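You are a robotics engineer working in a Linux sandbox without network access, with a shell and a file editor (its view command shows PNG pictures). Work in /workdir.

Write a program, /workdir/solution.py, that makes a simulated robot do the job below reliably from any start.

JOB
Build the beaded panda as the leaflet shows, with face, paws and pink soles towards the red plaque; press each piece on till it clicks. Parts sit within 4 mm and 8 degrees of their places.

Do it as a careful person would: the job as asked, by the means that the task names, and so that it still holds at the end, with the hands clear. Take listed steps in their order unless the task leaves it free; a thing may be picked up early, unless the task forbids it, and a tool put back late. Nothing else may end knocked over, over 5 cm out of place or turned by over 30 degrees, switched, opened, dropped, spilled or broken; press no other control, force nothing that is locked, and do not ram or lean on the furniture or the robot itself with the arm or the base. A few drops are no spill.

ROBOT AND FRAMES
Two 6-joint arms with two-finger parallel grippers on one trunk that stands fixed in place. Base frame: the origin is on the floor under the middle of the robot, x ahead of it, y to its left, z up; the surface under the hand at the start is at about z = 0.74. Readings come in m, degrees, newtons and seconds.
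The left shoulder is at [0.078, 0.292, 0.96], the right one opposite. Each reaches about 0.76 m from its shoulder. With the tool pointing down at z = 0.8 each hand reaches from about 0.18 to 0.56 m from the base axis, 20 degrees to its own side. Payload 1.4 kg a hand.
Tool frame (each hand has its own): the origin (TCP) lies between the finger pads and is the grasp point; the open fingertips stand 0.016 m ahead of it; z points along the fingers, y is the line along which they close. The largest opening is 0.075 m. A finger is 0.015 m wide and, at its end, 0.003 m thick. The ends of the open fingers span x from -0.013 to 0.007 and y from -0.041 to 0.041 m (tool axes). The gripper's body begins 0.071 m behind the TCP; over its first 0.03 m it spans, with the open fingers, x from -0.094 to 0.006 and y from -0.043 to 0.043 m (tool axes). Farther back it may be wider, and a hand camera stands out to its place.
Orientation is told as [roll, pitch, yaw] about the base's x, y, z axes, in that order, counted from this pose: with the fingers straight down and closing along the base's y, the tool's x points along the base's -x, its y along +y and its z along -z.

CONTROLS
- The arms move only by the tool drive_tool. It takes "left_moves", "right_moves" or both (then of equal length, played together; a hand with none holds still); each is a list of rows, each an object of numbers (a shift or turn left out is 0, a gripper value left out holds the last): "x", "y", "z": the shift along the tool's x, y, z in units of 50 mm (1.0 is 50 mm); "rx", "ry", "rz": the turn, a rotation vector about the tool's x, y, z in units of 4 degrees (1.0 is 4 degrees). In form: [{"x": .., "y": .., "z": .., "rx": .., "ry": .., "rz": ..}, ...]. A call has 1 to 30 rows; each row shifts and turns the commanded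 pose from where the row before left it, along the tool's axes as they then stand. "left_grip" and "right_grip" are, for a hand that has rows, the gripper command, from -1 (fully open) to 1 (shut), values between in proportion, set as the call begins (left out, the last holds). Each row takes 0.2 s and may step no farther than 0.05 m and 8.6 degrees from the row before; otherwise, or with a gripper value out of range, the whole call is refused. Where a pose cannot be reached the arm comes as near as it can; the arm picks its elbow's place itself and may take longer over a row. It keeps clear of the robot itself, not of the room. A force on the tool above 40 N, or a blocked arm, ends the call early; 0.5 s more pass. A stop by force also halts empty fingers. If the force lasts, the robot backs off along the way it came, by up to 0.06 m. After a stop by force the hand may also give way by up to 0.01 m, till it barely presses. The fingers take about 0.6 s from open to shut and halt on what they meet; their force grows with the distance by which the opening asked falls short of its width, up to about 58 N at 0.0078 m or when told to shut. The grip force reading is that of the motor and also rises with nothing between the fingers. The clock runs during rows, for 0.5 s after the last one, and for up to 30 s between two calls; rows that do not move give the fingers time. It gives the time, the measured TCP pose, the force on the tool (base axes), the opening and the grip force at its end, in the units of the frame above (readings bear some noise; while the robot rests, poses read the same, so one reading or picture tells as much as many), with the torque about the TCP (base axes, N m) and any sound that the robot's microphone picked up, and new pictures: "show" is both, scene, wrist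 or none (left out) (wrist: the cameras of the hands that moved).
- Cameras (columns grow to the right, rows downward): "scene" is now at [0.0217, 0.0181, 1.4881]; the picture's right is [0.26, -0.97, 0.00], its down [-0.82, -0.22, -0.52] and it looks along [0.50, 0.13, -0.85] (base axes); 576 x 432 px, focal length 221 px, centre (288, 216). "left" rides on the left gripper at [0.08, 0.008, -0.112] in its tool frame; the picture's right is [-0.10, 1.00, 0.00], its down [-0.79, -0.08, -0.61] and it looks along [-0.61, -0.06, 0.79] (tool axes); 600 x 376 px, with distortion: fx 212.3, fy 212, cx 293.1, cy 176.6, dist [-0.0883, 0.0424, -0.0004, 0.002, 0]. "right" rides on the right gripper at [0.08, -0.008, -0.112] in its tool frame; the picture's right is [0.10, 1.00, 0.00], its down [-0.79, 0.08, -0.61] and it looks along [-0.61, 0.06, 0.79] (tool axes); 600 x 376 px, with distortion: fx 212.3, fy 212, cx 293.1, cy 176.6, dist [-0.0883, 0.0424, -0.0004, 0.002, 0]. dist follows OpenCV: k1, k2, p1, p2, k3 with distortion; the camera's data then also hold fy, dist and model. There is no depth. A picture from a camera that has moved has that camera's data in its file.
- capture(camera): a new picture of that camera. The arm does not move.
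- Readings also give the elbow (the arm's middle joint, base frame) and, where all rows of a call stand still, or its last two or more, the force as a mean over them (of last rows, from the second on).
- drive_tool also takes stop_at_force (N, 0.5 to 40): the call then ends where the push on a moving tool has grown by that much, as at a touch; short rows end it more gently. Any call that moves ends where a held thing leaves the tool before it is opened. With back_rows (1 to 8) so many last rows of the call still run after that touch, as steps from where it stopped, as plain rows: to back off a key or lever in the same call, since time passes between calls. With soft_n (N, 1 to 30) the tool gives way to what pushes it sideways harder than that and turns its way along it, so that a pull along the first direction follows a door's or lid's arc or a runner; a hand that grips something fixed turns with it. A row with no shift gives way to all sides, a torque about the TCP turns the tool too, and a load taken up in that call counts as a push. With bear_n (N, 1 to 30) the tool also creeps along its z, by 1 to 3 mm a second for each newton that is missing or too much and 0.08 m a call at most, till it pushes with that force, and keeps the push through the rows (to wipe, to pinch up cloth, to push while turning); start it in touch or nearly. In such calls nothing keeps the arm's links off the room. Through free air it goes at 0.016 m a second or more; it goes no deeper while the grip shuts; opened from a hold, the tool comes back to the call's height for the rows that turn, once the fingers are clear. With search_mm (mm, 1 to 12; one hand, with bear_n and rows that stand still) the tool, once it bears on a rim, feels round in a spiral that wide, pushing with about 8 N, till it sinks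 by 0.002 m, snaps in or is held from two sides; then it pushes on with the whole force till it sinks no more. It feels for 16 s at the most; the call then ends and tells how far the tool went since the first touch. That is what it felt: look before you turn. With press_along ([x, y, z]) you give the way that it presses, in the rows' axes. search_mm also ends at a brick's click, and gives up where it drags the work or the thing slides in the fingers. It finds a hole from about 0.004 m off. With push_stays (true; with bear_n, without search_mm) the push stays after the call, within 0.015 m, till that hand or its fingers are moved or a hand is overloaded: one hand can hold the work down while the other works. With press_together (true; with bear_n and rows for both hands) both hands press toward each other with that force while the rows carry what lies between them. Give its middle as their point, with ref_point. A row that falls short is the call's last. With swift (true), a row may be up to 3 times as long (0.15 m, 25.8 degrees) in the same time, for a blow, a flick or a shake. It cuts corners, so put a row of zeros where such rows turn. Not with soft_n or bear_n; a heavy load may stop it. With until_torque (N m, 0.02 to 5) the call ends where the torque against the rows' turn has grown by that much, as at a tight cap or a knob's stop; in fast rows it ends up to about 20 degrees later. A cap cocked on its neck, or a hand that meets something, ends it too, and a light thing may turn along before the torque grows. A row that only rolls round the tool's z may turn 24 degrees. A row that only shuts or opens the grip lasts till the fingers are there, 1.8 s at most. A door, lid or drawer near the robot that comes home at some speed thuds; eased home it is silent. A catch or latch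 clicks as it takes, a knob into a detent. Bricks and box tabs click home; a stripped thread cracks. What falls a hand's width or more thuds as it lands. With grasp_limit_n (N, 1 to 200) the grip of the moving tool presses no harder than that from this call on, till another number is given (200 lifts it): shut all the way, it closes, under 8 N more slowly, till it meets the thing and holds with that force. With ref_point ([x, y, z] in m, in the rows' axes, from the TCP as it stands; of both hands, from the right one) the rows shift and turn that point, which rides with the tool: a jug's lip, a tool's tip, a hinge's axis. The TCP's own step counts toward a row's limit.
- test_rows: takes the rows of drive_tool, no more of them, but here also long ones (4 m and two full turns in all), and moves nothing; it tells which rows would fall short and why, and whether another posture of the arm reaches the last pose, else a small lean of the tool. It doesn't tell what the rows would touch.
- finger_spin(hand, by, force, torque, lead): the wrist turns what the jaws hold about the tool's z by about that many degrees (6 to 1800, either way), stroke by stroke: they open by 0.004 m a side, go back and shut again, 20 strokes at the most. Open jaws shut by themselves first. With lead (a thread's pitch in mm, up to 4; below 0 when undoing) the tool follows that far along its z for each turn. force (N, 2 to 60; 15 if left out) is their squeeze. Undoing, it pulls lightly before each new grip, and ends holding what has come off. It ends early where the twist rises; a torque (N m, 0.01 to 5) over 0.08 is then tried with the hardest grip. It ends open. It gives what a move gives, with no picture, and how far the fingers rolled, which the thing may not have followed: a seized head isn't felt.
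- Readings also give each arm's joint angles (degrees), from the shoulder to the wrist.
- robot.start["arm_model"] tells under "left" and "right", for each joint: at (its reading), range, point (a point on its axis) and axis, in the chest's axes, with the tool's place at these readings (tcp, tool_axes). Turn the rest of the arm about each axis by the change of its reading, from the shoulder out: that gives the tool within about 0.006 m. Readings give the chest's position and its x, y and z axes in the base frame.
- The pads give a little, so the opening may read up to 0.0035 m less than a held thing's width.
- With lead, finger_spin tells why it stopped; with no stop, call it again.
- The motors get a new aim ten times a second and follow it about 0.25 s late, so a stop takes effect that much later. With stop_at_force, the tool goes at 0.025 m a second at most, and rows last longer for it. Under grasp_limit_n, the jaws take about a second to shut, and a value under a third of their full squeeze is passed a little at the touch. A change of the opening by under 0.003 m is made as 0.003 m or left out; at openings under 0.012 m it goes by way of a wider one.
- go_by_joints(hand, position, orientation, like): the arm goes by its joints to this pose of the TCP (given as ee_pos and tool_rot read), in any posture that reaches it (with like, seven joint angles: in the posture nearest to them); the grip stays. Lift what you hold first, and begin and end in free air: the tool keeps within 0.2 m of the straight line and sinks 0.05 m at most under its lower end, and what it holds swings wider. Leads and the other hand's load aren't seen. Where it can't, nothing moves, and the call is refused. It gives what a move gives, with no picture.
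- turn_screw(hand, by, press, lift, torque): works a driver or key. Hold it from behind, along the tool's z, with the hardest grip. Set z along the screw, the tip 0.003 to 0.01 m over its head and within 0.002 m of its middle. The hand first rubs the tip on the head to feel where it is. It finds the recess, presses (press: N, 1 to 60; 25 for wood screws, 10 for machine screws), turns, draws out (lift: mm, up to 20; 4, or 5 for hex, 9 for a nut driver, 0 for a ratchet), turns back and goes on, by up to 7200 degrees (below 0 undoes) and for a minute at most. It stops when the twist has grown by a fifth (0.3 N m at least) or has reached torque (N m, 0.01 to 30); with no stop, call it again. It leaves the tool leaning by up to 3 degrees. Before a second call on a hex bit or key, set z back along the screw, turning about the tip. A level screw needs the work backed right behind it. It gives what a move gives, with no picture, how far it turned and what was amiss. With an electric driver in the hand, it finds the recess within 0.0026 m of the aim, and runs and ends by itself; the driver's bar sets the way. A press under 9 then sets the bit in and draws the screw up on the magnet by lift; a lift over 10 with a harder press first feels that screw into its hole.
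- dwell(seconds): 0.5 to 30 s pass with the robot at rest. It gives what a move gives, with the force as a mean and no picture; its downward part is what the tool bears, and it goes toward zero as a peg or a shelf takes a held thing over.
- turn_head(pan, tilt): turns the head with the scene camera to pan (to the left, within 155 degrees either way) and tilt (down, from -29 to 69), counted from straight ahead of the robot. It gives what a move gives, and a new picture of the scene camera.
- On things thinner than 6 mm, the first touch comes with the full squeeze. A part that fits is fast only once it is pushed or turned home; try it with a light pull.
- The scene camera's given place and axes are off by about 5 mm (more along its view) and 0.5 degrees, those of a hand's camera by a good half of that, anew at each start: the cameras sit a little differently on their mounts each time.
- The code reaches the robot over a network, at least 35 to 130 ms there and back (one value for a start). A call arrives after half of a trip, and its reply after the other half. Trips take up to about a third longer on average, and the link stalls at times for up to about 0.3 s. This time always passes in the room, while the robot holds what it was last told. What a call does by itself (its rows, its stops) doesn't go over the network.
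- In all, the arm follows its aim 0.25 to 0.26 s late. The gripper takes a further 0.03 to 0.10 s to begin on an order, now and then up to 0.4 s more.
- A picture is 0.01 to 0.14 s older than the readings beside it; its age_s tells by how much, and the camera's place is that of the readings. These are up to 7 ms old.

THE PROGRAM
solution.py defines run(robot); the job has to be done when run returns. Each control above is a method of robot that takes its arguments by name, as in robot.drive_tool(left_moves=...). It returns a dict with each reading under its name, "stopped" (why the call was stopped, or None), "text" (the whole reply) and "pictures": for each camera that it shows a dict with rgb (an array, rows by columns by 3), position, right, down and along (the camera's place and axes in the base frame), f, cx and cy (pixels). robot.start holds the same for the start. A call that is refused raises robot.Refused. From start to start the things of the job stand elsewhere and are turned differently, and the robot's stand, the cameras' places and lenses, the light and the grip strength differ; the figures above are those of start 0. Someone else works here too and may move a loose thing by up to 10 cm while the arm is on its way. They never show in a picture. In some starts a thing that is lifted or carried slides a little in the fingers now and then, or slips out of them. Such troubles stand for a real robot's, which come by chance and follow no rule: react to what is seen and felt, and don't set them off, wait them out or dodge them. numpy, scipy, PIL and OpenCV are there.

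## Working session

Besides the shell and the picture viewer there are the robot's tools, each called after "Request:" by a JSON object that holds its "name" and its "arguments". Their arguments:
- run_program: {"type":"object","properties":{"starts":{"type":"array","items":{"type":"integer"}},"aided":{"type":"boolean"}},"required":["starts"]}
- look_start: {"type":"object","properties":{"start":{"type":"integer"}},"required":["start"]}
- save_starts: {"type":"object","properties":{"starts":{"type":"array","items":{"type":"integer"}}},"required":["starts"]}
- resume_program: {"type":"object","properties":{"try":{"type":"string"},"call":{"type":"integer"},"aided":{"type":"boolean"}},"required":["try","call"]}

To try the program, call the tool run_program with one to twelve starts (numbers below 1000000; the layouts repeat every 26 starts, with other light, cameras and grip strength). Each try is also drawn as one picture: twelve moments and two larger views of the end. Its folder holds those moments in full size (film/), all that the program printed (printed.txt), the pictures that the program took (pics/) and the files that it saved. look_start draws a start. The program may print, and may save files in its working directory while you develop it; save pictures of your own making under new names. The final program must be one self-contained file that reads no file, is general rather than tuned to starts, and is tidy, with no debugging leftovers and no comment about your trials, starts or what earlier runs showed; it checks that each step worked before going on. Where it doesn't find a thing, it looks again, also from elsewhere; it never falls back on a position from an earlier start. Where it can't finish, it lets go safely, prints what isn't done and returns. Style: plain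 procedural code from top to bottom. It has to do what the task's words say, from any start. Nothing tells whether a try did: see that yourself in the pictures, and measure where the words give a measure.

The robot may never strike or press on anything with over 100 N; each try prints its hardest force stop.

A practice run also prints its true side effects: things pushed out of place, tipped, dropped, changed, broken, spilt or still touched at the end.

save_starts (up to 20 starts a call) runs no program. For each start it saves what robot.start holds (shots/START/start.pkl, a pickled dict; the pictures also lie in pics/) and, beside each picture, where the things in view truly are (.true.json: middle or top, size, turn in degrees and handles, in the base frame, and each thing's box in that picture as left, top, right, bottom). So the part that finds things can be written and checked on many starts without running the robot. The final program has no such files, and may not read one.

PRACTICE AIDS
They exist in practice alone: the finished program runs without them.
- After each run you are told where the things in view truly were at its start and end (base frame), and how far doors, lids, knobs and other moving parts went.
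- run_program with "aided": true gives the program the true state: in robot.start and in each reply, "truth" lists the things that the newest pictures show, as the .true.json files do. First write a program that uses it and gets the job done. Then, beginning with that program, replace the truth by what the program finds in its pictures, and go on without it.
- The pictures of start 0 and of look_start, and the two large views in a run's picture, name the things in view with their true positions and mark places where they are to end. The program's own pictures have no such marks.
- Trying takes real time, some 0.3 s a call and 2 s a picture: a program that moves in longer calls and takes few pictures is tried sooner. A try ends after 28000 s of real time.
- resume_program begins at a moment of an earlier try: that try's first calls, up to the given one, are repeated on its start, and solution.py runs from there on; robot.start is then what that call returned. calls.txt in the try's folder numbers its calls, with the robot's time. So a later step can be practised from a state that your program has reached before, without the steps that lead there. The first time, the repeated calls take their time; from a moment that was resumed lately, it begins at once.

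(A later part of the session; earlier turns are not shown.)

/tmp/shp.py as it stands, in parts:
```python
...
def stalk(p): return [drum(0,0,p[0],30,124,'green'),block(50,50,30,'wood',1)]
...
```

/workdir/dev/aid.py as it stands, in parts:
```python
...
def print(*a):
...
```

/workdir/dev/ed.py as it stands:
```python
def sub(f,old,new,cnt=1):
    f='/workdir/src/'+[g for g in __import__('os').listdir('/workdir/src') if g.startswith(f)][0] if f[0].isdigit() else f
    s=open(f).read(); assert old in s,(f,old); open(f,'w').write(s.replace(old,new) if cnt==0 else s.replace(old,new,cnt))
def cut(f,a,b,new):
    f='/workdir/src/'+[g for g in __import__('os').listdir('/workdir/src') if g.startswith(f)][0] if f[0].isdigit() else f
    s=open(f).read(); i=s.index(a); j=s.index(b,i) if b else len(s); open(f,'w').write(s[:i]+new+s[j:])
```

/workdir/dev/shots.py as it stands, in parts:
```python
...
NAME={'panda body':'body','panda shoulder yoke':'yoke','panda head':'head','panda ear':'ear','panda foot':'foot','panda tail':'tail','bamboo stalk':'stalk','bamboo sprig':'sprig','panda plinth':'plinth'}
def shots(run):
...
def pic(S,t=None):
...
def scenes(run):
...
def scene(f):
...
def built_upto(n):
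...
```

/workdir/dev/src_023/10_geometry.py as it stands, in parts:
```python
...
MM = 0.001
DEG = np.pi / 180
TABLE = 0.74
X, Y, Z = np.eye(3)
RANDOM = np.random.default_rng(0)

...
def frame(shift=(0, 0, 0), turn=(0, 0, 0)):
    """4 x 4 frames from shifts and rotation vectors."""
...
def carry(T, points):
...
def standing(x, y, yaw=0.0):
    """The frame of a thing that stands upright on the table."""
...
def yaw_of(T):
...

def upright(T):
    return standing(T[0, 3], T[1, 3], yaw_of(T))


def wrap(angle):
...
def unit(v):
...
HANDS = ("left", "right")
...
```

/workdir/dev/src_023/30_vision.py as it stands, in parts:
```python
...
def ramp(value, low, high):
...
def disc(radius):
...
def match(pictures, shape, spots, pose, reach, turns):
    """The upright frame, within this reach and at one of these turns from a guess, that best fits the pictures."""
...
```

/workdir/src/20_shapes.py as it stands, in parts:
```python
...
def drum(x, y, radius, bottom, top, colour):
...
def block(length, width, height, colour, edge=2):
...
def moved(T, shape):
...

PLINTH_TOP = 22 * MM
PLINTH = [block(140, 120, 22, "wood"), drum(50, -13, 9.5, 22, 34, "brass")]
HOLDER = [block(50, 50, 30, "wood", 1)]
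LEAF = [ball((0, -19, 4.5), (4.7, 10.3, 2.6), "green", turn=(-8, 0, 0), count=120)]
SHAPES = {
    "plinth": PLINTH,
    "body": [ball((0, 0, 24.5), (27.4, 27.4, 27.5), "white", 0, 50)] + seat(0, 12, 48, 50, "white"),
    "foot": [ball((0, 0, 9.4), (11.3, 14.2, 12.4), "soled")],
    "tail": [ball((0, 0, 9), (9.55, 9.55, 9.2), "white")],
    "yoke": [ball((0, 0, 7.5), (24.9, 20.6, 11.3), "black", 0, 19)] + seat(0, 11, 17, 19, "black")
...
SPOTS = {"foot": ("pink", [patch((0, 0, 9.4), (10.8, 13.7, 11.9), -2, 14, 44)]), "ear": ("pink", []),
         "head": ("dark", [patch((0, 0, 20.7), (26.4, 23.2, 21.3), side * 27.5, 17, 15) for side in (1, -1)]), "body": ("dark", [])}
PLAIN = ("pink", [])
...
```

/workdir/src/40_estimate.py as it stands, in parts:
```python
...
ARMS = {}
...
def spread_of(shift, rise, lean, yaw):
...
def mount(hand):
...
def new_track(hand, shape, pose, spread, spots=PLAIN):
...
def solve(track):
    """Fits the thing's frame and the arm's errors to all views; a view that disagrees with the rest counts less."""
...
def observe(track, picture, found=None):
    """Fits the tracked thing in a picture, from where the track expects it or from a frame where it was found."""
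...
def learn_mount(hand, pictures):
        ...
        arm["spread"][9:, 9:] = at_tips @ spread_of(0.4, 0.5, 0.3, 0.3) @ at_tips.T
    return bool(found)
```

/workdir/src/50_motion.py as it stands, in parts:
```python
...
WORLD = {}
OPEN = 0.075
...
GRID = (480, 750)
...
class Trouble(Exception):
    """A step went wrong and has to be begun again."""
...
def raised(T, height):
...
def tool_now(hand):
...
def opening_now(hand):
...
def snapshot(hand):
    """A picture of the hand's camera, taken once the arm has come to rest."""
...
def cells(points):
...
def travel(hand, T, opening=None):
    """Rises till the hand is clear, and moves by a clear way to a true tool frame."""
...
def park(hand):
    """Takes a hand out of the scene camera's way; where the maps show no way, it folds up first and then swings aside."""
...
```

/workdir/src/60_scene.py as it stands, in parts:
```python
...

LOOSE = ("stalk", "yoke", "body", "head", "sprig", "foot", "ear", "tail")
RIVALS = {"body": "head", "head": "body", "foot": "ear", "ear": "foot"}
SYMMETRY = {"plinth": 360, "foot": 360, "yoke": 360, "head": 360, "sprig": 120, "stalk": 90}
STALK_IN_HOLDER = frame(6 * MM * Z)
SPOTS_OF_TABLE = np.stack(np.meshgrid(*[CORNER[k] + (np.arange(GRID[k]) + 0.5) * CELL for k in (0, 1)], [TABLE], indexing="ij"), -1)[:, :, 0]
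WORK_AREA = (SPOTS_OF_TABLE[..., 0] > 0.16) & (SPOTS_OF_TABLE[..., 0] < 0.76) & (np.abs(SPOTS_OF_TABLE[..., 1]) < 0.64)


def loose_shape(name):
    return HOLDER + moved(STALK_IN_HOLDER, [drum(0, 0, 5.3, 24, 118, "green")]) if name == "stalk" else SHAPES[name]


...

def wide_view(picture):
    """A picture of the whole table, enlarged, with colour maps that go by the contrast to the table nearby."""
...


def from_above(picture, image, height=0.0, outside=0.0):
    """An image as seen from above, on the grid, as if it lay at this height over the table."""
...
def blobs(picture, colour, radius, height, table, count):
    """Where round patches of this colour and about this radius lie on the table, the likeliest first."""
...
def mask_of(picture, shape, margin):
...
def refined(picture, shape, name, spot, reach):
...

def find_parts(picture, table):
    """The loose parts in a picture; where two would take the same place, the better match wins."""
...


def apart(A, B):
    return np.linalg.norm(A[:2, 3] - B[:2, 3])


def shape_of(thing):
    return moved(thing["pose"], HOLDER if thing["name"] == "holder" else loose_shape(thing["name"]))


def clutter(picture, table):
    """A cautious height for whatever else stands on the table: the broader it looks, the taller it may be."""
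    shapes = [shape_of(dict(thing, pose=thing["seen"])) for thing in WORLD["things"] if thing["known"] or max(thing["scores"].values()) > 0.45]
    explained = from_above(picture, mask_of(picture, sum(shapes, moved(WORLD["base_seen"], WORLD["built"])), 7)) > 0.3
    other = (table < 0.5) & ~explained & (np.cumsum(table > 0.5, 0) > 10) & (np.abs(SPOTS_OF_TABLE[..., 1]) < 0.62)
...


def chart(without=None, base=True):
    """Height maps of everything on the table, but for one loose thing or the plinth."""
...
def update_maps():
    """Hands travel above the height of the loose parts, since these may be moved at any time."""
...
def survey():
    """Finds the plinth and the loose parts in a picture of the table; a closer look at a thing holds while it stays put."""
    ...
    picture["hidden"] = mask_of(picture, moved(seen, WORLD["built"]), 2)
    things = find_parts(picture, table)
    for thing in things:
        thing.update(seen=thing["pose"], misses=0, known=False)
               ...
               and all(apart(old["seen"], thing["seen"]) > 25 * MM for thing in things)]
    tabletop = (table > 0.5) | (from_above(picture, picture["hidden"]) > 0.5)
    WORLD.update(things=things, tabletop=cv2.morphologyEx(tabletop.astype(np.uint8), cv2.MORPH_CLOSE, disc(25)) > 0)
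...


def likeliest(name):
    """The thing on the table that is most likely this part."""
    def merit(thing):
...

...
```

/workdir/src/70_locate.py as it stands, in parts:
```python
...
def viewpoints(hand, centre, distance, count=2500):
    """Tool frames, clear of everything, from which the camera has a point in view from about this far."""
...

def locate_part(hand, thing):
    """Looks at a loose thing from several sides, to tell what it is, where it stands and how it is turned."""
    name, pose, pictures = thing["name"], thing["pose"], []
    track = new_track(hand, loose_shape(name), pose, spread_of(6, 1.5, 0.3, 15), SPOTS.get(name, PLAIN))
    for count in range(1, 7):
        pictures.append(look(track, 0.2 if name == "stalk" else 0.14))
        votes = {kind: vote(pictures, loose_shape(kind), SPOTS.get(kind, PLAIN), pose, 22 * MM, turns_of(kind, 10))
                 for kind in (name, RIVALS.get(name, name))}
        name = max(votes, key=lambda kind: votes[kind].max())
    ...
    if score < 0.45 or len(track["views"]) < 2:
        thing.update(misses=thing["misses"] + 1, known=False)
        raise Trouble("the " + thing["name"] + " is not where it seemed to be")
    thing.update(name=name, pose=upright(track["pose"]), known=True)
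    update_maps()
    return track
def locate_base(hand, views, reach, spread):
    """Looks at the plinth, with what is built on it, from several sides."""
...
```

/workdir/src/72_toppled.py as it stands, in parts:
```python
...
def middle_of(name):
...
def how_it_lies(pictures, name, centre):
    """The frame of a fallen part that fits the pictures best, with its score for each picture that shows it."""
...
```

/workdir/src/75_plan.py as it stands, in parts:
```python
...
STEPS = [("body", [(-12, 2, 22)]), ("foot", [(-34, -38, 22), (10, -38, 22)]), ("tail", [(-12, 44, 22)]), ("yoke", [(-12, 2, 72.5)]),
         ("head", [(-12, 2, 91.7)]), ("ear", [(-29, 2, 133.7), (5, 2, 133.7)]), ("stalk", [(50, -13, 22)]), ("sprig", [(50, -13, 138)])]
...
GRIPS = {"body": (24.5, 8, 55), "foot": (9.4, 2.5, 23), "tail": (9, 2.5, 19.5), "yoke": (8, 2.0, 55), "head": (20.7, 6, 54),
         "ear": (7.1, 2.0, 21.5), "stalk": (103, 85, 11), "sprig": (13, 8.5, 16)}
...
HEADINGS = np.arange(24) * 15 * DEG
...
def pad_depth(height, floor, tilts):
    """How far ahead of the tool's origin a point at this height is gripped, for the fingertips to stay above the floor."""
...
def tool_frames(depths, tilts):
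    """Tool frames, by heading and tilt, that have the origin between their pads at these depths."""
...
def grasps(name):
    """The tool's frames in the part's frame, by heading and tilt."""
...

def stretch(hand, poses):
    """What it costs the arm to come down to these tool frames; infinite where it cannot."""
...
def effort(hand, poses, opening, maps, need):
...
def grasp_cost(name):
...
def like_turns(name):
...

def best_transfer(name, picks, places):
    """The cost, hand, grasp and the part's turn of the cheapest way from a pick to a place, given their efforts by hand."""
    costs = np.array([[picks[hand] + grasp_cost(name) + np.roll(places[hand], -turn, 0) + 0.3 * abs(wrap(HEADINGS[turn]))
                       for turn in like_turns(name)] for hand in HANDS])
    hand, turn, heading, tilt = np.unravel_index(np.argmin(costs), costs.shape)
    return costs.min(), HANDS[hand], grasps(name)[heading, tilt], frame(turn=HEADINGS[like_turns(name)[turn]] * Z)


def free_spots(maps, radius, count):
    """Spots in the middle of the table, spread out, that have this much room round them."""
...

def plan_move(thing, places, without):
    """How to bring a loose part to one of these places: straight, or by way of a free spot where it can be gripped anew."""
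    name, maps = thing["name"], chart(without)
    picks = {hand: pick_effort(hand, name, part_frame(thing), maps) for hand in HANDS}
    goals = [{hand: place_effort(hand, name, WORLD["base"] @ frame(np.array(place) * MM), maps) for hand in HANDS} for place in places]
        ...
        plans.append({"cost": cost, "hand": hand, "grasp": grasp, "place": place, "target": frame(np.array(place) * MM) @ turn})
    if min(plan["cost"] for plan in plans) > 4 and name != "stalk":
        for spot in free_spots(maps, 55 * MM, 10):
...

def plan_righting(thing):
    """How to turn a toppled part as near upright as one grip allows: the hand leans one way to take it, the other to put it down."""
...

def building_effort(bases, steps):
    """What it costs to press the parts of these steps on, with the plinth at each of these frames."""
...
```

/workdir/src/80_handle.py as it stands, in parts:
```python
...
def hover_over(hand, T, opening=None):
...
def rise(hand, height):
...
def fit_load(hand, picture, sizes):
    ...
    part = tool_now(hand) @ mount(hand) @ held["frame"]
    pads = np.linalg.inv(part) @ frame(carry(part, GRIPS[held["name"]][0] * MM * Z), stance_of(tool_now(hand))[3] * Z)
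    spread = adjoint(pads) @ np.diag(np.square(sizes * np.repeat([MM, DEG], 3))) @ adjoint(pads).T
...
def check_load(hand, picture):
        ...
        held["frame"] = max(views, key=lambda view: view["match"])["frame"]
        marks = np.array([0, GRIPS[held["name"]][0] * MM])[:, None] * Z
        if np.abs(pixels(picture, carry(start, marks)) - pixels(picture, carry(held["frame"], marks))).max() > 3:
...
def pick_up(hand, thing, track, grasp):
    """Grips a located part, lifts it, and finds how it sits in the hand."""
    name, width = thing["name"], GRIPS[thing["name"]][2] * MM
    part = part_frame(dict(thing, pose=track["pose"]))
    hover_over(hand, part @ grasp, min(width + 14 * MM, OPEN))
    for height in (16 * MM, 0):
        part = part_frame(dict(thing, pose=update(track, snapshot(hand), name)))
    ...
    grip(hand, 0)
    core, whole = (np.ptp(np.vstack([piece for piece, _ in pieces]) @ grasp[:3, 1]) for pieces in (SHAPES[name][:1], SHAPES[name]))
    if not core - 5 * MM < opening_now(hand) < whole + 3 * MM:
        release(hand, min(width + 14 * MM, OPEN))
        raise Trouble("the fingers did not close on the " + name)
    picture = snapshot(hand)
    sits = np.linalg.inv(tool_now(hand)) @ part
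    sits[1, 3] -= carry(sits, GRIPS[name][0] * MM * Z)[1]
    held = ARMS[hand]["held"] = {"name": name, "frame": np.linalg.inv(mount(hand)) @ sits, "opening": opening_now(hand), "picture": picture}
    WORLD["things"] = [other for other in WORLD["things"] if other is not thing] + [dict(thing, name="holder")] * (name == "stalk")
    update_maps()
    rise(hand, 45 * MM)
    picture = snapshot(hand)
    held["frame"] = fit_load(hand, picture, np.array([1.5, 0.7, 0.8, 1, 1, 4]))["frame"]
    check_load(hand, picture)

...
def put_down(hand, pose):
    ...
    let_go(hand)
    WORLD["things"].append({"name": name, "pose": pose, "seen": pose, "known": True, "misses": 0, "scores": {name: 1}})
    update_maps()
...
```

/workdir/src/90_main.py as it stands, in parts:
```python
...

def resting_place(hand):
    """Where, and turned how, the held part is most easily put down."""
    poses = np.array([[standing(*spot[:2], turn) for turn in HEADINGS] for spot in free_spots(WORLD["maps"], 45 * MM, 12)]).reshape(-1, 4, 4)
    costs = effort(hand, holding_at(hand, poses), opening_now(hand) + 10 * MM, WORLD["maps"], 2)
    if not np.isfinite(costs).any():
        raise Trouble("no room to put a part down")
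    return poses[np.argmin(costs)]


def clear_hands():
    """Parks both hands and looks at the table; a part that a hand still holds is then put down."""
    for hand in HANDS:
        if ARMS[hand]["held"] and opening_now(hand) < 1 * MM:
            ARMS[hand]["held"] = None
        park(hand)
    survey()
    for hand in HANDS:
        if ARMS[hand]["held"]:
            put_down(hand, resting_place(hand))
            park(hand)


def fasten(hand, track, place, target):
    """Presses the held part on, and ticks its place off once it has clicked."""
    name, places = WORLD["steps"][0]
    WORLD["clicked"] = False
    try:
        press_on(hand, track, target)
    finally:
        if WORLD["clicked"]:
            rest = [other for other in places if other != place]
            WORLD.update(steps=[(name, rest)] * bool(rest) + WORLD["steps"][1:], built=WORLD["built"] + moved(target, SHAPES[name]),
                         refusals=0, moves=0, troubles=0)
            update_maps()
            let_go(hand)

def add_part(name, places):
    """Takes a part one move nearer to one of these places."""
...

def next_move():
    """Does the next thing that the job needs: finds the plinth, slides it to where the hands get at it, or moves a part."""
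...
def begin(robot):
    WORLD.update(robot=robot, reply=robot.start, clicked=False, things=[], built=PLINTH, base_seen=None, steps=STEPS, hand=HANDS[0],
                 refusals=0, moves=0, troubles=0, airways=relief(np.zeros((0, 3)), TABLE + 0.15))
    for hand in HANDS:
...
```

```bash
cd /workdir && grep -n "PRINT\|plan \|survey\|located\|shift " runs/030_start48/out.txt | awk '$2>600 && $2<1400 || $1 ~ /:1[0-3][0-9][0-9]\./' | cut -c1-260; echo; grep -n -B4 -A3 "no clear way" runs/030_start44/out.txt | cut -c1-220
```

```text
99: 627.6 survey base [395.2 115.7 740. ] yaw 36.0 yoke(443,-60)0.83 head(579,158)0.86 sprig(614,40)0.77 stalk(529,-41)0.59 ear(486,-116)0.73 tail(480,146)0.75 ear(657,125)0.63 head(738,-168)0.26 tail(731,367)0.26
100: 627.6 plan tail left 9.2 None grasp [ 45. -10.] [ 355. -135.  740.] yaw 0.0
102: 668.8 located left tail [478.8 146.8 740.6] yaw -0.0 doubt [0.5 0.5 1.1 0.4 0.4 0.8] [(1.0, 1), (0.93, 1), (1.0, 1), (0.96, 1), (1.0, 1)] TRUE-est [-8.8 -0.8 -0.6] yaw 0.0 tilt 0
103: 668.8 plan tail left inf (-12, 44, 22) grasp [ -0. -30.] [-12.  44.  22.] yaw 0.0
104: 668.8 PRINT no way to move the tail
105: 677.0 survey base [395.2 115.7 740. ] yaw 36.0 yoke(443,-60)0.83 head(579,158)0.86 sprig(614,40)0.77 stalk(529,-40)0.58 ear(486,-116)0.73 tail!(478,146)0.75 ear(657,125)0.68 head(738,-168)0.26 tail(730,367)0.25
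106: 677.0 plan tail left inf (-12, 44, 22) grasp [ -0. -30.] [-12.  44.  22.] yaw 0.0
108: 721.2 located left tail [478.6 146.3 740.5] yaw -0.0 doubt [0.6 0.7 1.1 0.4 0.4 0.9] [(1.0, 0), (1.0, 2), (1.0, 0), (1.0, 1), (1.0, 0)] TRUE-est [-8.6 -0.3 -0.5] yaw 0.0 tilt 0
109: 721.2 plan tail left inf (-12, 44, 22) grasp [ -0. -30.] [-12.  44.  22.] yaw 0.0
110: 721.2 PRINT no way to move the tail
111: 729.5 survey base [395.2 115.7 740. ] yaw 36.0 yoke(443,-60)0.83 head(579,158)0.86 sprig(614,40)0.77 stalk(529,-40)0.58 ear(486,-116)0.73 tail!(478,146)0.75 ear(657,125)0.63 head(738,-168)0.26 tail(730,367)0.26
112: 729.5 plan tail left inf (-12, 44, 22) grasp [ -0. -30.] [-12.  44.  22.] yaw 0.0
114: 766.2 located left tail [478.9 146.8 740.5] yaw -0.0 doubt [0.7 0.7 1.1 0.4 0.4 0.9] [(1.0, 2), (1.0, 1), (1.0, 2), (1.0, 1)] TRUE-est [-8.9 -0.8 -0.5] yaw 0.0 tilt 0
115: 766.2 plan tail left inf (-12, 44, 22) grasp [ -0. -30.] [-12.  44.  22.] yaw 0.0
116: 766.2 PRINT no way to move the tail
117: 774.5 survey base [395.2 115.7 740. ] yaw 36.0 yoke(443,-60)0.83 head(579,158)0.86 sprig(614,40)0.77 stalk(529,-41)0.58 ear(486,-116)0.73 tail!(478,146)0.75 ear(657,125)0.64 head(738,-168)0.26 tail(730,367)0.26
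118: 774.5 plan tail left inf (-12, 44, 22) grasp [ -0. -30.] [-12.  44.  22.] yaw 0.0
120: 800.5 PRINT the tail is not where it seemed to be
121: 806.6 survey base [395.2 115.7 740. ] yaw 36.0 yoke(443,-60)0.83 head(579,158)0.86 sprig(614,40)0.78 stalk(528,-40)0.58 ear(486,-116)0.73 tail!(478,146)0.75 ear(657,124)0.63 head(738,-168)0.26 tail(730,367)0.26
122: 806.6 plan tail left inf (-12, 44, 22) grasp [ -0. -30.] [-12.  44.  22.] yaw 0.0
124: 847.7 located left tail [479.  148.2 741. ] yaw -0.0 doubt [0.8 0.6 1.  0.4 0.4 0.9] [(1.0, 1), (0.96, 3), (1.0, 0), (1.0, 1), (0.93, 1)] TRUE-est [-9.  -2.2 -1. ] yaw 0.0 tilt 0
125: 847.7 plan tail left 8.0 None grasp [30.  0.] [357. 281. 740.] yaw 0.0
134: 889.0 survey base [395.2 115.7 740. ] yaw 36.0 yoke(443,-60)0.83 head(579,158)0.86 sprig(614,40)0.78 stalk(529,-41)0.58 tail!(357,281)1.00 ear(486,-116)0.73 ear(657,125)0.65 head(738,-168)0.26 tail(730,367)0.26
135: 889.0 plan tail left 2.2 (-12, 44, 22) grasp [-90.  30.] [-12.  44.  22.] yaw 0.0
137: 934.1 located left tail [356.4 280.5 741.4] yaw -0.0 doubt [0.6 0.5 0.8 0.4 0.4 0.8] [(1.0, 1), (1.0, 1), (1.0, 1), (1.0, 1), (0.73, 1)] TRUE-est [-7.4 -0.5 -1.4] yaw 0.0 tilt 0
138: 934.1 plan tail left 1.5 (-12, 44, 22) grasp [-90.  20.] [-12.  44.  22.] yaw 0.0
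154: 985.8 survey base [395.2 115.7 740. ] yaw 36.0 yoke(443,-60)0.83 head(579,158)0.86 sprig(614,40)0.78 stalk(528,-41)0.58 ear(485,-116)0.73 ear(657,125)0.63 head(738,-168)0.26 tail(730,367)0.26
155: 985.8 plan yoke right 4.0 None grasp [-90.  20.] [395. -65. 740.] yaw 30.0
157:1019.1 located right yoke [440.3 -60.1 739.2] yaw 174.8 doubt [0.7 0.7 1.  0.3 0.4 0.7] [(1.0, 0), (0.99, 0)] TRUE-est [-4.7  1.6  0.8] yaw 2.2 tilt 0
158:1019.1 plan yoke right 4.0 None grasp [-90.  20.] [395. -63. 740.] yaw 45.0
167:1071.9 survey base [395.2 115.7 740. ] yaw 36.0 yoke!(395,-62)1.00 head(579,158)0.86 stalk(529,-41)0.62 sprig(614,40)0.78 ear(486,-116)0.73 ear(657,125)0.63 head(738,-168)0.25 tail(730,367)0.26
168:1071.9 plan yoke left 0.0 (-12, 2, 72.5) grasp [-90.  20.] [-12.    2.   72.5] yaw 0.0
170:1098.6 located left yoke [400.1 -64.4 740.5] yaw 47.2 doubt [0.8 0.6 1.1 0.4 0.4 0.6] [(0.99, 1), (1.0, 0)] TRUE-est [-10.3   1.2  -0.5] yaw -0.2 tilt 0
171:1098.6 plan yoke left 0.0 (-12, 2, 72.5) grasp [-90.  20.] [-12.    2.   72.5] yaw 0.0
194:1179.3 survey base [395.2 115.7 740. ] yaw 36.0 head(579,158)0.86 stalk(529,-41)0.61 sprig(614,40)0.78 ear(486,-116)0.73 ear(657,124)0.64 head(738,-168)0.26 tail(730,367)0.26
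195:1179.3 plan head left 0.7 (-12, 2, 91.7) grasp [-90.  20.] [-12.    2.   91.7] yaw 0.0
197:1215.6 located left head [578.5 159.6 739.6] yaw 125.1 doubt [0.6 0.6 1.1 0.4 0.4 0.7] [(0.94, 0), (0.85, 1), (0.94, 2)] TRUE-est [-9.5  0.1  0.4] yaw -1.1 tilt 0
198:1215.6 plan head left 0.7 (-12, 2, 91.7) grasp [-90.  20.] [-12.    2.   91.7] yaw 0.0
215:1277.9 survey base [395.2 115.7 740. ] yaw 36.0 stalk(529,-41)0.61 sprig(614,40)0.78 ear(486,-116)0.72 ear(657,125)0.64 head(738,-168)0.26 tail(730,367)0.26
216:1277.9 plan ear right 0.6 (-29, 2, 133.7) grasp [-0. 20.] [-29.    2.  133.7] yaw 0.0
218:1325.9 located right ear [ 482.4 -115.   739.1] yaw -0.0 doubt [0.7 0.6 1.1 0.4 0.4 0.8] [(1.0, 2), (1.0, 0), (1.0, 1), (1.0, 1)] TRUE-est [-5.4  1.   0.9] yaw 0.0 tilt 0
219:1325.9 plan ear right 0.6 (-29, 2, 133.7) grasp [-0. 20.] [-29.    2.  133.7] yaw 0.0
220:1325.9 PRINT no clear way for the right hand
221:1335.8 survey base [395.2 115.7 740. ] yaw 36.0 stalk(529,-41)0.61 sprig(614,40)0.77 ear!(482,-114)0.72 ear(657,125)0.64 head(738,-168)0.26 tail(730,367)0.26
222:1335.8 plan ear right 0.6 (-29, 2, 133.7) grasp [-0. 20.] [-29.    2.  133.7] yaw 0.0
224:1377.8 located right ear [ 482.7 -116.2  739.5] yaw -0.0 doubt [0.8 0.7 0.9 0.4 0.4 0.8] [(1.0, 2), (1.0, 1), (1.0, 0), (1.0, 2)] TRUE-est [-5.7  2.2  0.5] yaw 0.0 tilt 0
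225:1377.8 plan ear right 0.6 (-29, 2, 133.7) grasp [-0. 20.] [-29.    2.  133.7] yaw 0.0

173- 899.5       press moved [-0.8  0.9 -3.3] [ 0.4  0.2 -0.1] part z -1.2 F [0.1, 0.9, 14.7] True
174- 899.5 PRESSED ON [  5.    2.  133.7] yaw 0.0
175- 909.7 survey base [467.6 262.2 740. ] yaw 24.0 stalk(399,80)0.63 head(752,-191)0.33 sprig(186,18)0.32 head(604,-12)0.28
176- 909.7 plan stalk left 0.0 (50, -13, 22) grasp [-0. 10.] [ 50. -13.  22.] yaw 0.0
177: 922.1 PRINT no clear way for the left hand
178- 931.4 survey base [467.6 262.2 740. ] yaw 24.0 stalk(400,80)0.60 head(752,-191)0.32 sprig(186,18)0.32 head(604,-12)0.28
179- 931.4 plan stalk left 0.0 (50, -13, 22) grasp [-0. 10.] [ 50. -13.  22.] yaw 0.0
180- 951.2 base left [467.6 262.2 740.8] yaw 24.0 2 [(0.85, 5), (0.81, 2)] TRUE-est [ 7.4 -1.2 -0.8] yaw 1.0 tilt 0
--
204-1075.7    sink to 16.0 True off [-0.9  0.9 16.2] F [-0.1, 0.6, 0.4]
205-1076.5    update sprig [186.8  18.4 742.4] yaw 5.8 vs track [-0.4  1.3  0.2] match 0.97 n 68 strain 0 TRUE-est [ 9.8 -3.1 -2.4] yaw 0.2 tilt 0
206-1078.6    sink to 0.0 True off [-0.5 -0.8 -0.5] F [0.0, -0.1, 0.2]
207-1086.8    load sprig w 15.4 shift(tool) [ 0.4 -0.4  0.2] turn(tool) [ 0.4  0.  -0.5] match 0.96 n 51 TRUE-est [10.2 -3.4 -2.8] yaw -0.3 tilt 1
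208:1086.8 PRINT no clear way for the left hand
209-1096.4 survey base [467.6 262.2 740. ] yaw 24.0 holder!(401,81)0.60 head(603,-12)0.29 body(754,-192)0.28
210-1120.7    sink to 8.0 True off [-0.7 -0.1  7.9] F [-0.2, 0.3, 2.7]
211-1122.2    sink to -14.0 False off [0.8 0.1 8. ] F [1.5, -0.2, 3.8]
```

```bash
cd /workdir && cp -r src dev/src_030 && python - <<'EOF'
exec(open('dev/ed.py').read())
# geometry
sub('10','''def upright(T):
    return standing(T[0, 3], T[1, 3], yaw_of(T))
''','''def upright(T):
    """The nearest frame that stands upright on the table or on the plinth."""
    return frame(PLINTH_TOP * (T[2, 3] > TABLE + 0.6 * PLINTH_TOP) * Z) @ standing(T[0, 3], T[1, 3], yaw_of(T))
''')
sub('10','TABLE = 0.74\n','TABLE = 0.74\nPLINTH_TOP = 22 * MM\n')
sub('20','PLINTH_TOP = 22 * MM\n','')
# scene
cut('60','LOOSE = (','SPOTS_OF_TABLE = ','''RIVALS = {"body": "head", "head": "body", "foot": "ear", "ear": "foot"}
SYMMETRY = {"plinth": 360, "foot": 360, "yoke": 360, "head": 360, "sprig": 120, "stalk": 90, "lying stalk": 360}
# The stalk comes in a holder; once it has fallen it stands or lies by itself.
STALKS = {"stalk": frame(6 * MM * Z), "standing stalk": frame(), "lying stalk": frame(np.array([0, 62, 5.3]) * MM, 90 * DEG * X)}
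''')
cut('60','def loose_shape','def wide_view','''def part_of(name):
    return name.split()[-1]


def part_frame(thing):
    return thing["pose"] @ STALKS.get(thing["name"], frame())


def loose_shape(name):
    if name == "stalk":
        return HOLDER + [drum(0, 0, 5.3, 30, 124, "green")]
    return moved(STALKS.get(name, frame()), SHAPES[part_of(name)])


def turns_of(name, step):
    return np.arange(0, SYMMETRY.get(name, 1), step / 3 if name == "lying stalk" else step) * DEG


def kinds_like(name):
    """This kind of part, and one that is easily taken for it and has still to be built in."""
    return [kind for kind in (name, RIVALS.get(name)) if kind in dict(WORLD["steps"])] or [name]


''')
sub('20','SHAPES = {\n    "plinth": PLINTH,','SHAPES = {\n    "plinth": PLINTH,\n    "holder": [block(50, 50, 30, "wood", 1)],')
sub('20','HOLDER = [block(50, 50, 30, "wood", 1)]\n','')
sub('60','return HOLDER + [drum','return SHAPES["holder"] + [drum')
sub('60','HOLDER if thing["name"] == "holder" else loose_shape(thing["name"])','loose_shape(thing["name"])')
cut('60','def find_parts','def apart','''def new_thing(name, pose, scores, **notes):
    """A thing is known once a hand has seen it closely, and kept if it is to stay listed when the scene camera misses it."""
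    return dict({"name": name, "pose": pose, "seen": pose, "scores": scores, "misses": 0, "known": False, "kept": False}, **notes)


def find_stalk(picture, table):
    """A fallen stalk. From one side it may look the same standing and lying, so the best place of each is given."""
    spots, things = blobs(picture, "green", 6 * MM, 5 * MM, table, 6), []
    for name in ("standing stalk", "lying stalk"):
        fits = [refined(picture, loose_shape(name), name, spot, 60 * MM) for spot in spots]
        things += [new_thing(name, pose, {name: score}) for score, pose in sorted(fits, key=lambda fit: -fit[0])[:1] if score > 0.25]
    return things


def find_parts(picture, table):
    """The loose parts in a picture; where two would take the same place, the better match wins."""
    found = []
    for colour, radius, height, names in (("wood", 27, 25, ["stalk"]), ("black", 25, 10, ["yoke"]), ("white", 27, 25, ["body", "head"]),
                                          ("green", 14, 8, ["sprig"]), ("soled", 11, 9, ["foot", "ear"]), ("white", 10, 9, ["tail"])):
        for spot in blobs(picture, colour, radius * MM, height * MM, table, 2 * len(names) + (5 if radius < 12 else 1)):
            fits = {name: refined(picture, loose_shape(name), name, spot, 14 * MM) for name in names}
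            name = max(fits, key=lambda name: fits[name][0])
            mask = mask_of(picture, moved(fits[name][1], loose_shape(name)), 0)
            ring = (cv2.dilate(mask.astype(np.uint8), disc(9)) > cv2.dilate(mask.astype(np.uint8), disc(4))) & ~picture["hidden"]
            alone = ramp(picture["maps"]["table"][ring].sum() / (ring.sum() + 1), 0.2, 0.8)
            scores = {name: score * alone for name, (score, _) in fits.items()}
            found.append((scores[name] * mask.sum() ** 0.15, mask, new_thing(name, fits[name][1], scores)))
    things, taken = [], picture["hidden"].copy()
    for _, mask, thing in sorted(found, key=lambda entry: -entry[0]):
        if thing["scores"][thing["name"]] > 0.25 and taken[mask].mean() < 0.5:
            things.append(thing)
            taken |= mask
    return things + (find_stalk(picture, table) if "stalk" in WORLD["fallen"] & dict(WORLD["steps"]).keys() else [])


''')
sub('60','''for thing in WORLD["things"] if thing["known"] or max(thing["scores"].values()) > 0.45]''','''for thing in WORLD["things"]
              if thing["known"] or thing["kept"] or max(thing["scores"].values()) > 0.45]''')
cut('60','    things = find_parts(picture, table)\n    for thing','    tabletop = ','''    things, olds = find_parts(picture, table), WORLD["things"]
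    for thing in things:
        thing.update(next((old for old in olds if (old["known"] or old["kept"] or old["misses"]) and same_place(old, thing)), {}))
    things += [old for old in olds if (old["kept"] or picture["hidden"][mask_of(picture, shape_of(old), 0)].mean() > 0.25)
               and all(apart(old["seen"], thing["seen"]) > 25 * MM for thing in things)]
''')
sub('60','def shape_of(thing):','''def same_place(old, thing):
    return apart(old["seen"], thing["seen"]) < (25 if old["kept"] else 7) * MM


def shape_of(thing):''')
cut('60','def likeliest',None,'''def merit(thing, name):
    """How likely a thing is this part."""
    if thing["known"]:
        return 2.0 * (part_of(thing["name"]) == name) - 0.6 * thing["misses"]
    score = max((score for kind, score in thing["scores"].items() if part_of(kind) == name), default=0)
    return score + 0.5 * (score - min(thing["scores"].get(kind, score) if kind != name else 9 for kind in kinds_like(name))) - 0.3 * thing["misses"]
''')
EOF
```

```text
(no output)
```

```bash
cd /workdir && python - <<'EOF'
exec(open('dev/ed.py').read())
cut('60','    return score + 0.5 * (score - min(',None,'''    return score + 0.5 * (score - thing["scores"].get(kinds_like(name)[-1], score)) - 0.3 * thing["misses"]
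''')
# locate
sub('70','''def locate_part(hand, thing):''','''def missed(thing):
    thing.update(misses=thing["misses"] + 1, known=False, kept=False)
    return Trouble("the " + thing["name"] + " is not where it seemed to be")


def locate_part(hand, thing):''')
sub('70','''name, pose, pictures = thing["name"], thing["pose"], []
    track = new_track(hand, loose_shape(name), pose,''','''name, pose, pictures = kinds_like(thing["name"])[0], thing["pose"], []
    track = new_track(hand, loose_shape(name), pose,''')
sub('70','0.2 if name == "stalk" else 0.14','0.2 if name in STALKS else 0.14')
sub('70','''turns_of(kind, 10))
                 for kind in (name, RIVALS.get(name, name))}''','''turns_of(kind, 10)) for kind in kinds_like(name)}''')
sub('70','''        thing.update(misses=thing["misses"] + 1, known=False)
        raise Trouble("the " + thing["name"] + " is not where it seemed to be")
    thing.update(name=name, pose=upright(track["pose"]), known=True)
''','''        raise missed(thing)
    thing.update(name=name, pose=upright(track["pose"]), known=True)
    WORLD["things"] = [other for other in WORLD["things"] if other is thing or name not in STALKS or other["name"] not in STALKS]
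''')
open('src/72_toppled.py','a').write('''

def look_round(hand, centre, distance, pictures):
    """A picture of a point from low down, and from a side from which none of these pictures shows it."""
    poses = viewpoints(hand, centre, distance, 6000)
    if not len(poses):
        raise Trouble("no place to look from")
    ways = (poses @ mount(hand))[:, :3, 3] - centre
    lines = centre + unit(ways)[:, None] * np.arange(45, 150, 6)[:, None] * MM
    free = np.all(lines[..., 2] > WORLD["maps"][2][cells(lines)], 1)
    new = np.min([np.linalg.norm(unit(ways) - unit(picture["camera"][:3, 3] - centre), axis=1) for picture in pictures] or [0], 0)
    travel(hand, poses[np.argmax(2 * free + np.minimum(new, 0.9) - 0.7 * np.linalg.norm(ways, axis=1) / distance - unit(ways)[:, 2])])
    return snapshot(hand)


def locate_fallen(hand, thing):
    """Looks at a part from all round, to tell what it is and how it lies."""
    name, pictures = kinds_like(thing["name"])[0], []
    centre = carry(thing["pose"], middle_of(name))
    others = sum((shape_of(other) for other in WORLD["things"] if apart(other["pose"], thing["pose"]) > 18 * MM), moved(WORLD["base"], WORLD["built"][2:]))
    for count in range(6):
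        pictures.append(look_round(hand, centre, 0.13, pictures))
        if count < 2:
            score, pose = match(pictures, SHAPES[name][:1], PLAIN, frame(centre - middle_of(name)), 22 * MM, [0])
            centre = carry(pose, middle_of(name))
        if count == 1 and score < 0.2:
            raise missed(thing)
    apart_from_others = [dict(picture, hidden=picture["hidden"] | mask_of(picture, others, 2)) for picture in pictures]
    fits = {kind: how_it_lies(apart_from_others, kind, centre) for kind in kinds_like(name)}
    name = max(fits, key=lambda kind: fits[kind][0])
    if fits[name][0] < -9:
        raise missed(thing)
    track = new_track(hand, SHAPES[name], fits[name][1], spread_of(3, 3, 4, 4), SPOTS.get(name, PLAIN))
    track["views"] = [view for view in (observe(track, picture) for picture in pictures) if view["match"] > 0.45]
    solve(track)
    thing.update(name=name, pose=track["pose"], known=True, kept=True)
    if not toppled(thing):
        thing["pose"] = upright(thing["pose"])
    update_maps()
    return track


def toppled(thing):
    return part_frame(thing)[2, 2] < np.cos(22 * DEG)


def spy(picture):
    """Lists the parts that a hand's camera shows on the table or on the plinth; tells which they are."""
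    picture, built = wide_view(picture), moved(WORLD["base"], WORLD["built"])
    picture["hidden"] |= mask_of(picture, built[1:], 4)
    top = mask_of(picture, built[:1], 0)
    table = from_above(picture, picture["maps"]["table"] | top | picture["hidden"])
    picture["maps"]["table"] |= top
    found = []
    for level in (0, PLINTH_TOP):
        lowered = dict(picture, camera=raised(picture["camera"], -level))
        for thing in find_parts(lowered, table):
            on_plinth = np.all(np.abs(carry(np.linalg.inv(WORLD["base"]), thing["pose"][:3, 3])[:2]) < np.array([70, 60]) * MM)
            if on_plinth == (level > 0) and max(thing["scores"].values()) > 0.35:
                found.append(new_thing(thing["name"], raised(thing["pose"], level), thing["scores"], kept=True))
    found = [thing for thing in found if not any(same_place(thing, old) for old in WORLD["things"] if old["known"] or old["misses"] > 1)]
    WORLD["things"] = found + [old for old in WORLD["things"] if not any(same_place(thing, old) for thing in found)]
    update_maps()
    return found
''')
# plan
cut('75','def part_frame','def stretch','')
cut('75','def best_transfer','def free_spots','''def best_transfer(name, picks, places):
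    """The cost, hand, grasp and the part's turn of the cheapest way from a pick to a place, given their efforts by hand."""
    costs = np.array([[picks[hand] + grasp_cost(name) + np.roll(places[hand], -turn, 0) + 0.3 * abs(wrap(HEADINGS[turn])) + change_to(hand)
                       for turn in like_turns(name)] for hand in HANDS])
    hand, turn, heading, tilt = np.unravel_index(np.argmin(costs), costs.shape)
    return costs.min(), HANDS[hand], grasps(name)[heading, tilt], frame(turn=HEADINGS[like_turns(name)[turn]] * Z)


''')
sub('75','def best_transfer','''def change_to(hand):
    return 1.0 * (hand != WORLD["hand"])


def best_transfer''')
sub('75','def plan_move(thing, places, without):','def plan_move(thing, places, maps):')
sub('75','''    name, maps = thing["name"], chart(without)
    picks''','''    name = part_of(thing["name"])
    picks''')
sub('75','> 4 and name != "stalk":','> (9 if name == "stalk" else 4.5):')
cut('75','def plan_righting','def building_effort','''def plan_righting(thing, maps):
    """How to turn a toppled part as near upright as one grip allows: the hand leans one way to take it, the other to put it down."""
    name, pose = part_of(thing["name"]), part_frame(thing)
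    height, _, width = np.array(GRIPS[name]) * MM
    leans = np.arange(-60, 61, 5) * DEG
    steep = np.where((leans < -41 * DEG) | (leans > 46 * DEG), np.inf, 0)
    depths = pad_depth(min(height, width / 2), 2 * MM, leans)
    frames = tool_frames(depths if name == "stalk" else np.full(len(leans), depths[steep == 0].max()), leans)
    picks = frame(carry(pose, height * Z), np.arctan2(pose[1, 2], pose[0, 2]) * Z) @ frames
    sits = np.linalg.inv(picks) @ pose
    axes = (frames[0] @ sits[:, :, None])[..., :3, 2]
    left = np.arccos(axes[..., 2].clip(-1, 1))
    faces = np.round(np.arctan2(-axes[..., 1:2], -axes[..., :1]) / HEADINGS[1]).astype(int) + np.arange(len(HEADINGS))
    skew = np.sin(HEADINGS)[:, None] ** 2 * (10 if name in ("body", "tail", "ear", "head") else 100)
    turning = (skew + steep)[..., None] + 20 * left + steep
    if name == "stalk":
        # The stalk is stood on its end at one go, or else laid down again as it was taken.
        turning = np.where(left < 8 * DEG, (skew + steep)[..., None] + 40 * left, np.where(np.eye(len(leans)), turning, np.inf))
    pick = {hand: effort(hand, picks, min(width + 14 * MM, OPEN), maps, 2) + change_to(hand) for hand in HANDS}
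    plans = [{"cost": np.inf}]
    for spot in free_spots(maps, (85 if name == "stalk" else 60) * MM, 8):
        there = {hand: effort(hand, frame(spot + (height if name == "stalk" else width / 2) * Z) @ frames, width + 12 * MM, maps, 2) for hand in HANDS}
        # A part that needs a second turn is put down so that a hand can lean towards its hole there.
        onward = np.min([[each[:, 20], np.roll(each[:, 4], len(HEADINGS) // 2)] for each in there.values()], (0, 1)).clip(max=12)
        for hand in HANDS:
            costs = (pick[hand][..., None] + turning)[..., None] + there[hand].T + (left[..., None] > 15 * DEG) * onward[faces % len(HEADINGS)]
            heading, lean, second, turn = np.unravel_index(np.argmin(costs), costs.shape)
            target = frames[turn, second] @ sits[heading, lean]
            if left[heading, lean, second] < 8 * DEG:
                target = frame(turn=yaw_of(target) * Z)
            points = carry(target, np.vstack([piece for piece, _ in SHAPES[name]]))
            target = frame(spot - np.r_[(points.min(0) + points.max(0))[:2] / 2, points[:, 2].min()]) @ target
            plans.append({"cost": costs.min(), "hand": hand, "grasp": np.linalg.inv(sits[heading, lean]), "place": None, "target": target})
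    return min(plans, key=lambda plan: plan["cost"])


def plan_for(thing, name, places):
    """The next move for a thing, taken as this kind of part; if there is none, the fingers may go nearer to what is round it."""
    maps, thing = chart(thing), dict(thing, name=name)
    for nearer in range(4):
        tight = np.array([cv2.erode(heights, disc(nearer)) for heights in maps])
        plan = plan_righting(thing, tight) if toppled(thing) else plan_move(thing, places, tight)
        if np.isfinite(plan["cost"]):
            return plan
    return None


''')
# handle
sub('80','''    name, width = thing["name"], GRIPS[thing["name"]][2] * MM
    part = part_frame(dict(thing, pose=track["pose"]))
    hover_over(hand, part @ grasp, min(width + 14 * MM, OPEN))
''','''    name, part = part_of(thing["name"]), part_frame(dict(thing, pose=track["pose"]))
    core, whole = (np.ptp(np.vstack([piece for piece, _ in pieces]) @ grasp[:3, 1]) for pieces in (SHAPES[name][:1], SHAPES[name]))
    opening = min(max(core, GRIPS[name][2] * MM) + 14 * MM, OPEN)
    hover_over(hand, part @ grasp, opening)
''')
cut('80','    core, whole = (np.ptp(np.vstack([piece for piece, _ in pieces]) @ grasp[:3, 1]) for pieces in (SHAPES[name][:1], SHAPES[name]))\n    if not core','    picture = snapshot(hand)\n    sits','''    if not core - 5 * MM < opening_now(hand) < whole + 3 * MM:
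        release(hand, opening)
        thing["misses"] += 1
        raise Trouble("the fingers did not close on the " + name)
''')
sub('80','''+ [dict(thing, name="holder")] * (name == "stalk")''','''+ [dict(thing, name="holder")] * (thing["name"] == "stalk")''')
sub('80','carry(sits, GRIPS[name][0] * MM * Z)[1]','carry(sits, middle_of(name))[1]')
sub('80','carry(part, GRIPS[held["name"]][0] * MM * Z)','carry(part, middle_of(held["name"]))')
sub('80','np.array([0, GRIPS[held["name"]][0] * MM])[:, None] * Z','np.array([0 * Z, middle_of(held["name"])])')
cut('80','    WORLD["things"].append({"name": name','    update_maps()\n\n\ndef pushing','''    if name == "stalk":
        WORLD["fallen"].add(name)
        name = "standing stalk"
    if name not in STALKS or pose[2, 2] > 0.9:
        seen = standing(*carry(pose, middle_of(part_of(name)))[:2], yaw_of(pose))
        WORLD["things"].append(new_thing(name, pose, {name: 1}, seen=seen, known=True, kept=True))
''')
# main
cut('90','def resting_place','def fasten','''def resting_place(hand):
    """Where, and turned how, the held part is easily put down; chance has a say, so that it shows another side."""
    poses = np.array([[standing(*spot[:2], turn) for turn in HEADINGS] for spot in free_spots(WORLD["maps"], 45 * MM, 12)]).reshape(-1, 4, 4)
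    held = ARMS[hand]["held"]
    for sits in (held["frame"], np.linalg.inv(grasps(held["name"])[0, 3] @ mount(hand))):
        held["frame"] = sits
        costs = effort(hand, raised(holding_at(hand, poses), 8 * MM), opening_now(hand) + 10 * MM, WORLD["maps"], 2)
        if np.isfinite(costs).any():
            return poses[np.argmin(costs + RANDOM.uniform(0, 1, len(costs)))]
        WORLD["fallen"].add(held["name"])
    raise Trouble("no room to put a part down")


def clear_hands():
    """Parks both hands and looks at the table; a part that a hand still holds is then put down."""
    for hand in HANDS:
        held = ARMS[hand]["held"]
        if held and (abs(opening_now(hand) - held["opening"]) > 4 * MM or WORLD["refusals"] > 1):
            WORLD["fallen"].add(held["name"])
        if held and opening_now(hand) < 1 * MM:
            ARMS[hand]["held"], WORLD["lost"] = None, upright(tool_now(hand))[:3, 3]
        park(hand)
    survey()
    for hand in HANDS:
        if ARMS[hand]["held"]:
            put_down(hand, resting_place(hand))
            park(hand)


''')
sub('90','refusals=0, moves=0, troubles=0)\n            update','refusals=0, moves=0, troubles=0, searches=0)\n            update')
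cut('90','def add_part','def next_move','''def search(name):
    """Looks with a hand's camera for a part that the scene camera doesn't show: where one fell, at the plinth, all over the table."""
    aims = [WORLD[key] for key in ("lost",) if key in WORLD] + [WORLD["base"][:3, 3]]
    aims += [np.array([x, y, TABLE]) for x, y in ((0.3, 0.15), (0.55, 0.3), (0.55, -0.2), (0.3, -0.2), (0.3, 0.45))]
    aim = aims[WORLD["searches"] % len(aims)]
    hand, pictures = nearest_hand(frame(aim)), []
    if not ready(hand):
        return
    WORLD["searches"] += 1
    WORLD["fallen"].add(name)
    rivals = [thing for thing in WORLD["things"] if thing["known"] and thing["name"] == RIVALS.get(name)]
    for thing in rivals * (len(rivals) > len(dict(WORLD["steps"]).get(RIVALS.get(name), []))):
        thing["known"] = False
    for _ in range(3):
        pictures.append(look_round(hand, aim, 0.22, pictures))
        if any(merit(thing, name) > 0.35 for thing in spy(pictures[-1])):
            break


def add_part(name, places):
    """Takes a part one move nearer to one of these places."""
    thing = max(WORLD["things"], key=lambda thing: merit(thing, name), default=None)
    if thing is None or merit(thing, name) < (0.1 if WORLD["searches"] else 0.3):
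        return search(name)
    plan = plan_for(thing, thing["name"] if thing["name"] in STALKS else name, places)
    hand = plan["hand"] if plan else nearest_hand(thing["pose"])
    if not ready(hand):
        return
    if name in WORLD["fallen"] and name != "stalk":
        track = locate_fallen(hand, thing)
    if not toppled(thing):
        base = locate_base(hand, 2, 20 * MM, spread_of(3, 1, 0.2, 2))[0]
    if not toppled(thing) or name == "stalk":
        track = locate_part(hand, thing)
    if part_of(thing["name"]) != name:
        return
    plan = plan_for(thing, thing["name"], places)
    if plan is None:
        thing["misses"] += 1
        raise Trouble("no way to move the " + name)
    if plan["hand"] != hand:
        return
    pick_up(hand, thing, track, plan["grasp"])
    if plan["place"] is None:
        put_down(hand, plan["target"])
    else:
        fasten(hand, base, plan["place"], plan["target"])


''')
sub('90','refusals=0, moves=0, troubles=0, airways','fallen=set(), refusals=0, moves=0, troubles=0, searches=0, airways')
EOF
cat dev/load.py; grep -n "likeliest\|LOOSE\|STALK_IN\|HOLDER" src/*.py
```

```text
import glob,pickle,json,sys,time
for _f in sorted(glob.glob('/workdir/src/[0-9]*.py')): exec(compile(open(_f).read(),_f,'exec'))
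exec(open('/workdir/dev/draw.py').read())
np.set_printoptions(precision=2,suppress=True,linewidth=170)
def tool_of(r,h): return frame(r[h+'_ee_pos'],(Rotation.from_euler('xyz',r[h+'_tool_rot'],degrees=True)*Rotation.from_rotvec(np.pi*Y)).as_rotvec())
MOUNT={'left':frame([0.0799,0.00793,-0.11173],[-0.49677,-0.54735,1.6016]),'right':frame([0.08013,-0.00796,-0.11097],[-0.53382,-0.48362,1.4156])}
src/60_scene.py:70:    """Where round patches of this colour and about this radius lie on the table, the likeliest first."""
src/72_toppled.py:102:    # A part can't rest at a slight tilt, and upright is the likeliest of its rests.
```

```bash
cd /workdir && python - <<'EOF'
exec(open('dev/ed.py').read())
sub('72','''def spy(picture):
    """Lists the parts that a hand's camera shows on the table or on the plinth; tells which they are."""''','''def spy(picture, name):
    """Lists what may be this part in a picture of a hand's camera, on the table or on the plinth; tells whether there is anything new."""''')
sub('72','max(thing["scores"].values()) > 0.35:','merit(thing, name) > 0.3:')
sub('72','    return found\n','    return bool(found)\n')
sub('90','if any(merit(thing, name) > 0.35 for thing in spy(pictures[-1])):','if spy(pictures[-1], name):')
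sub('80','''    WORLD["things"] = [other for other in WORLD["things"] if other is not thing] + [dict(thing, name="holder")] * (thing["name"] == "stalk")
    update_maps()
    rise(hand, 45 * MM)
''','''    rise(hand, 45 * MM)
    WORLD["things"] = [other for other in WORLD["things"] if other is not thing] + [dict(thing, name="holder", kept=True)] * (thing["name"] == "stalk")
    update_maps()
''')
EOF
cat > /tmp/t3.py <<'EOF'
exec(open('dev/shots.py').read())
def setup(n,fallen=()):
    flat=[(n_,[p]) for n_,ps in STEPS for p in ps]
    WORLD.update(steps=flat[n:],built=built_upto(n),fallen=set(fallen),things=[],base_seen=None,hand='left')
class R:
    def __init__(s,f): s.f=f
    def capture(s,camera): return {'pictures':{'scene':scene(s.f)}}
for run,n in (('030_start46',8),('023_start35',8)):
    setup(n,['stalk']); WORLD['robot']=R(scenes(run)[-2]); t0=time.time(); survey()
    print(run,[(t['name'],t['pose'][:2,3].round(3),round(yaw_of(t['pose'])/DEG),round(max(t['scores'].values()),2)) for t in WORLD['things']],time.time()-t0)
S=shots('030_start47')
setup(0,['stalk']); WORLD['clutter']=np.full(GRID,TABLE)
for s in S[2:9]:
    P=pic(s); WORLD['base']=s['base']; WORLD['things']=[]; t0=time.time()
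    W=wide_view(P); table=from_above(W,W['maps']['table']|W['hidden'])
    F=find_parts(W,table)
    print('%.0f'%s['t'],P['camera'][:3,3],'truth',[NAME.get(t['name'],'')+'(%d,%d)'%tuple(np.array(t['centre'][:2])*1e3) for t in s['truth']])
    print('    ',['%s(%d,%d)%.2f'%(t['name'],*t['pose'][:2,3]*1e3,max(t['scores'].values())) for t in F],'%.1f s'%(time.time()-t0))
EOF
OMP_NUM_THREADS=1 python /tmp/t3.py; grep -h "truly, at the end" -r runs/023_start35/ 2>/dev/null | head -1
```

```text
030_start46 [('sprig', array([ 0.38, -0.01]), 75, np.float64(0.73)), ('stalk', array([ 0.46, -0.15]), 75, np.float64(0.47)), ('sprig', array([ 0.5 , -0.05]), 60, np.float64(0.34)), ('sprig', array([ 0.46, -0.04]), 54, np.float64(0.3)), ('head', array([ 0.6 , -0.14]), 111, np.float64(0.26)), ('standing stalk', array([ 0.44, -0.04]), 0, np.float64(0.68)), ('lying stalk', array([ 0.47, -0.04]), -98, np.float64(0.49))] 4.006298065185547
023_start35 [('stalk', array([ 0.5 , -0.17]), 78, np.float64(0.4)), ('head', array([ 0.66, -0.15]), 117, np.float64(0.27)), ('lying stalk', array([ 0.2 , -0.59]), 180, np.float64(0.41))] 4.403212547302246Traceback (most recent call last):
  File "/tmp/t3.py", line 15, in <module>
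    W=wide_view(P); table=from_above(W,W['maps']['table']|W['hidden'])
                                       ~~~~~~~~~~~~~~~~~~^~~~~~~~~~~~
TypeError: ufunc 'bitwise_or' not supported for the input types, and the inputs could not be safely coerced to any supported types according to the casting rule ''safe''
```

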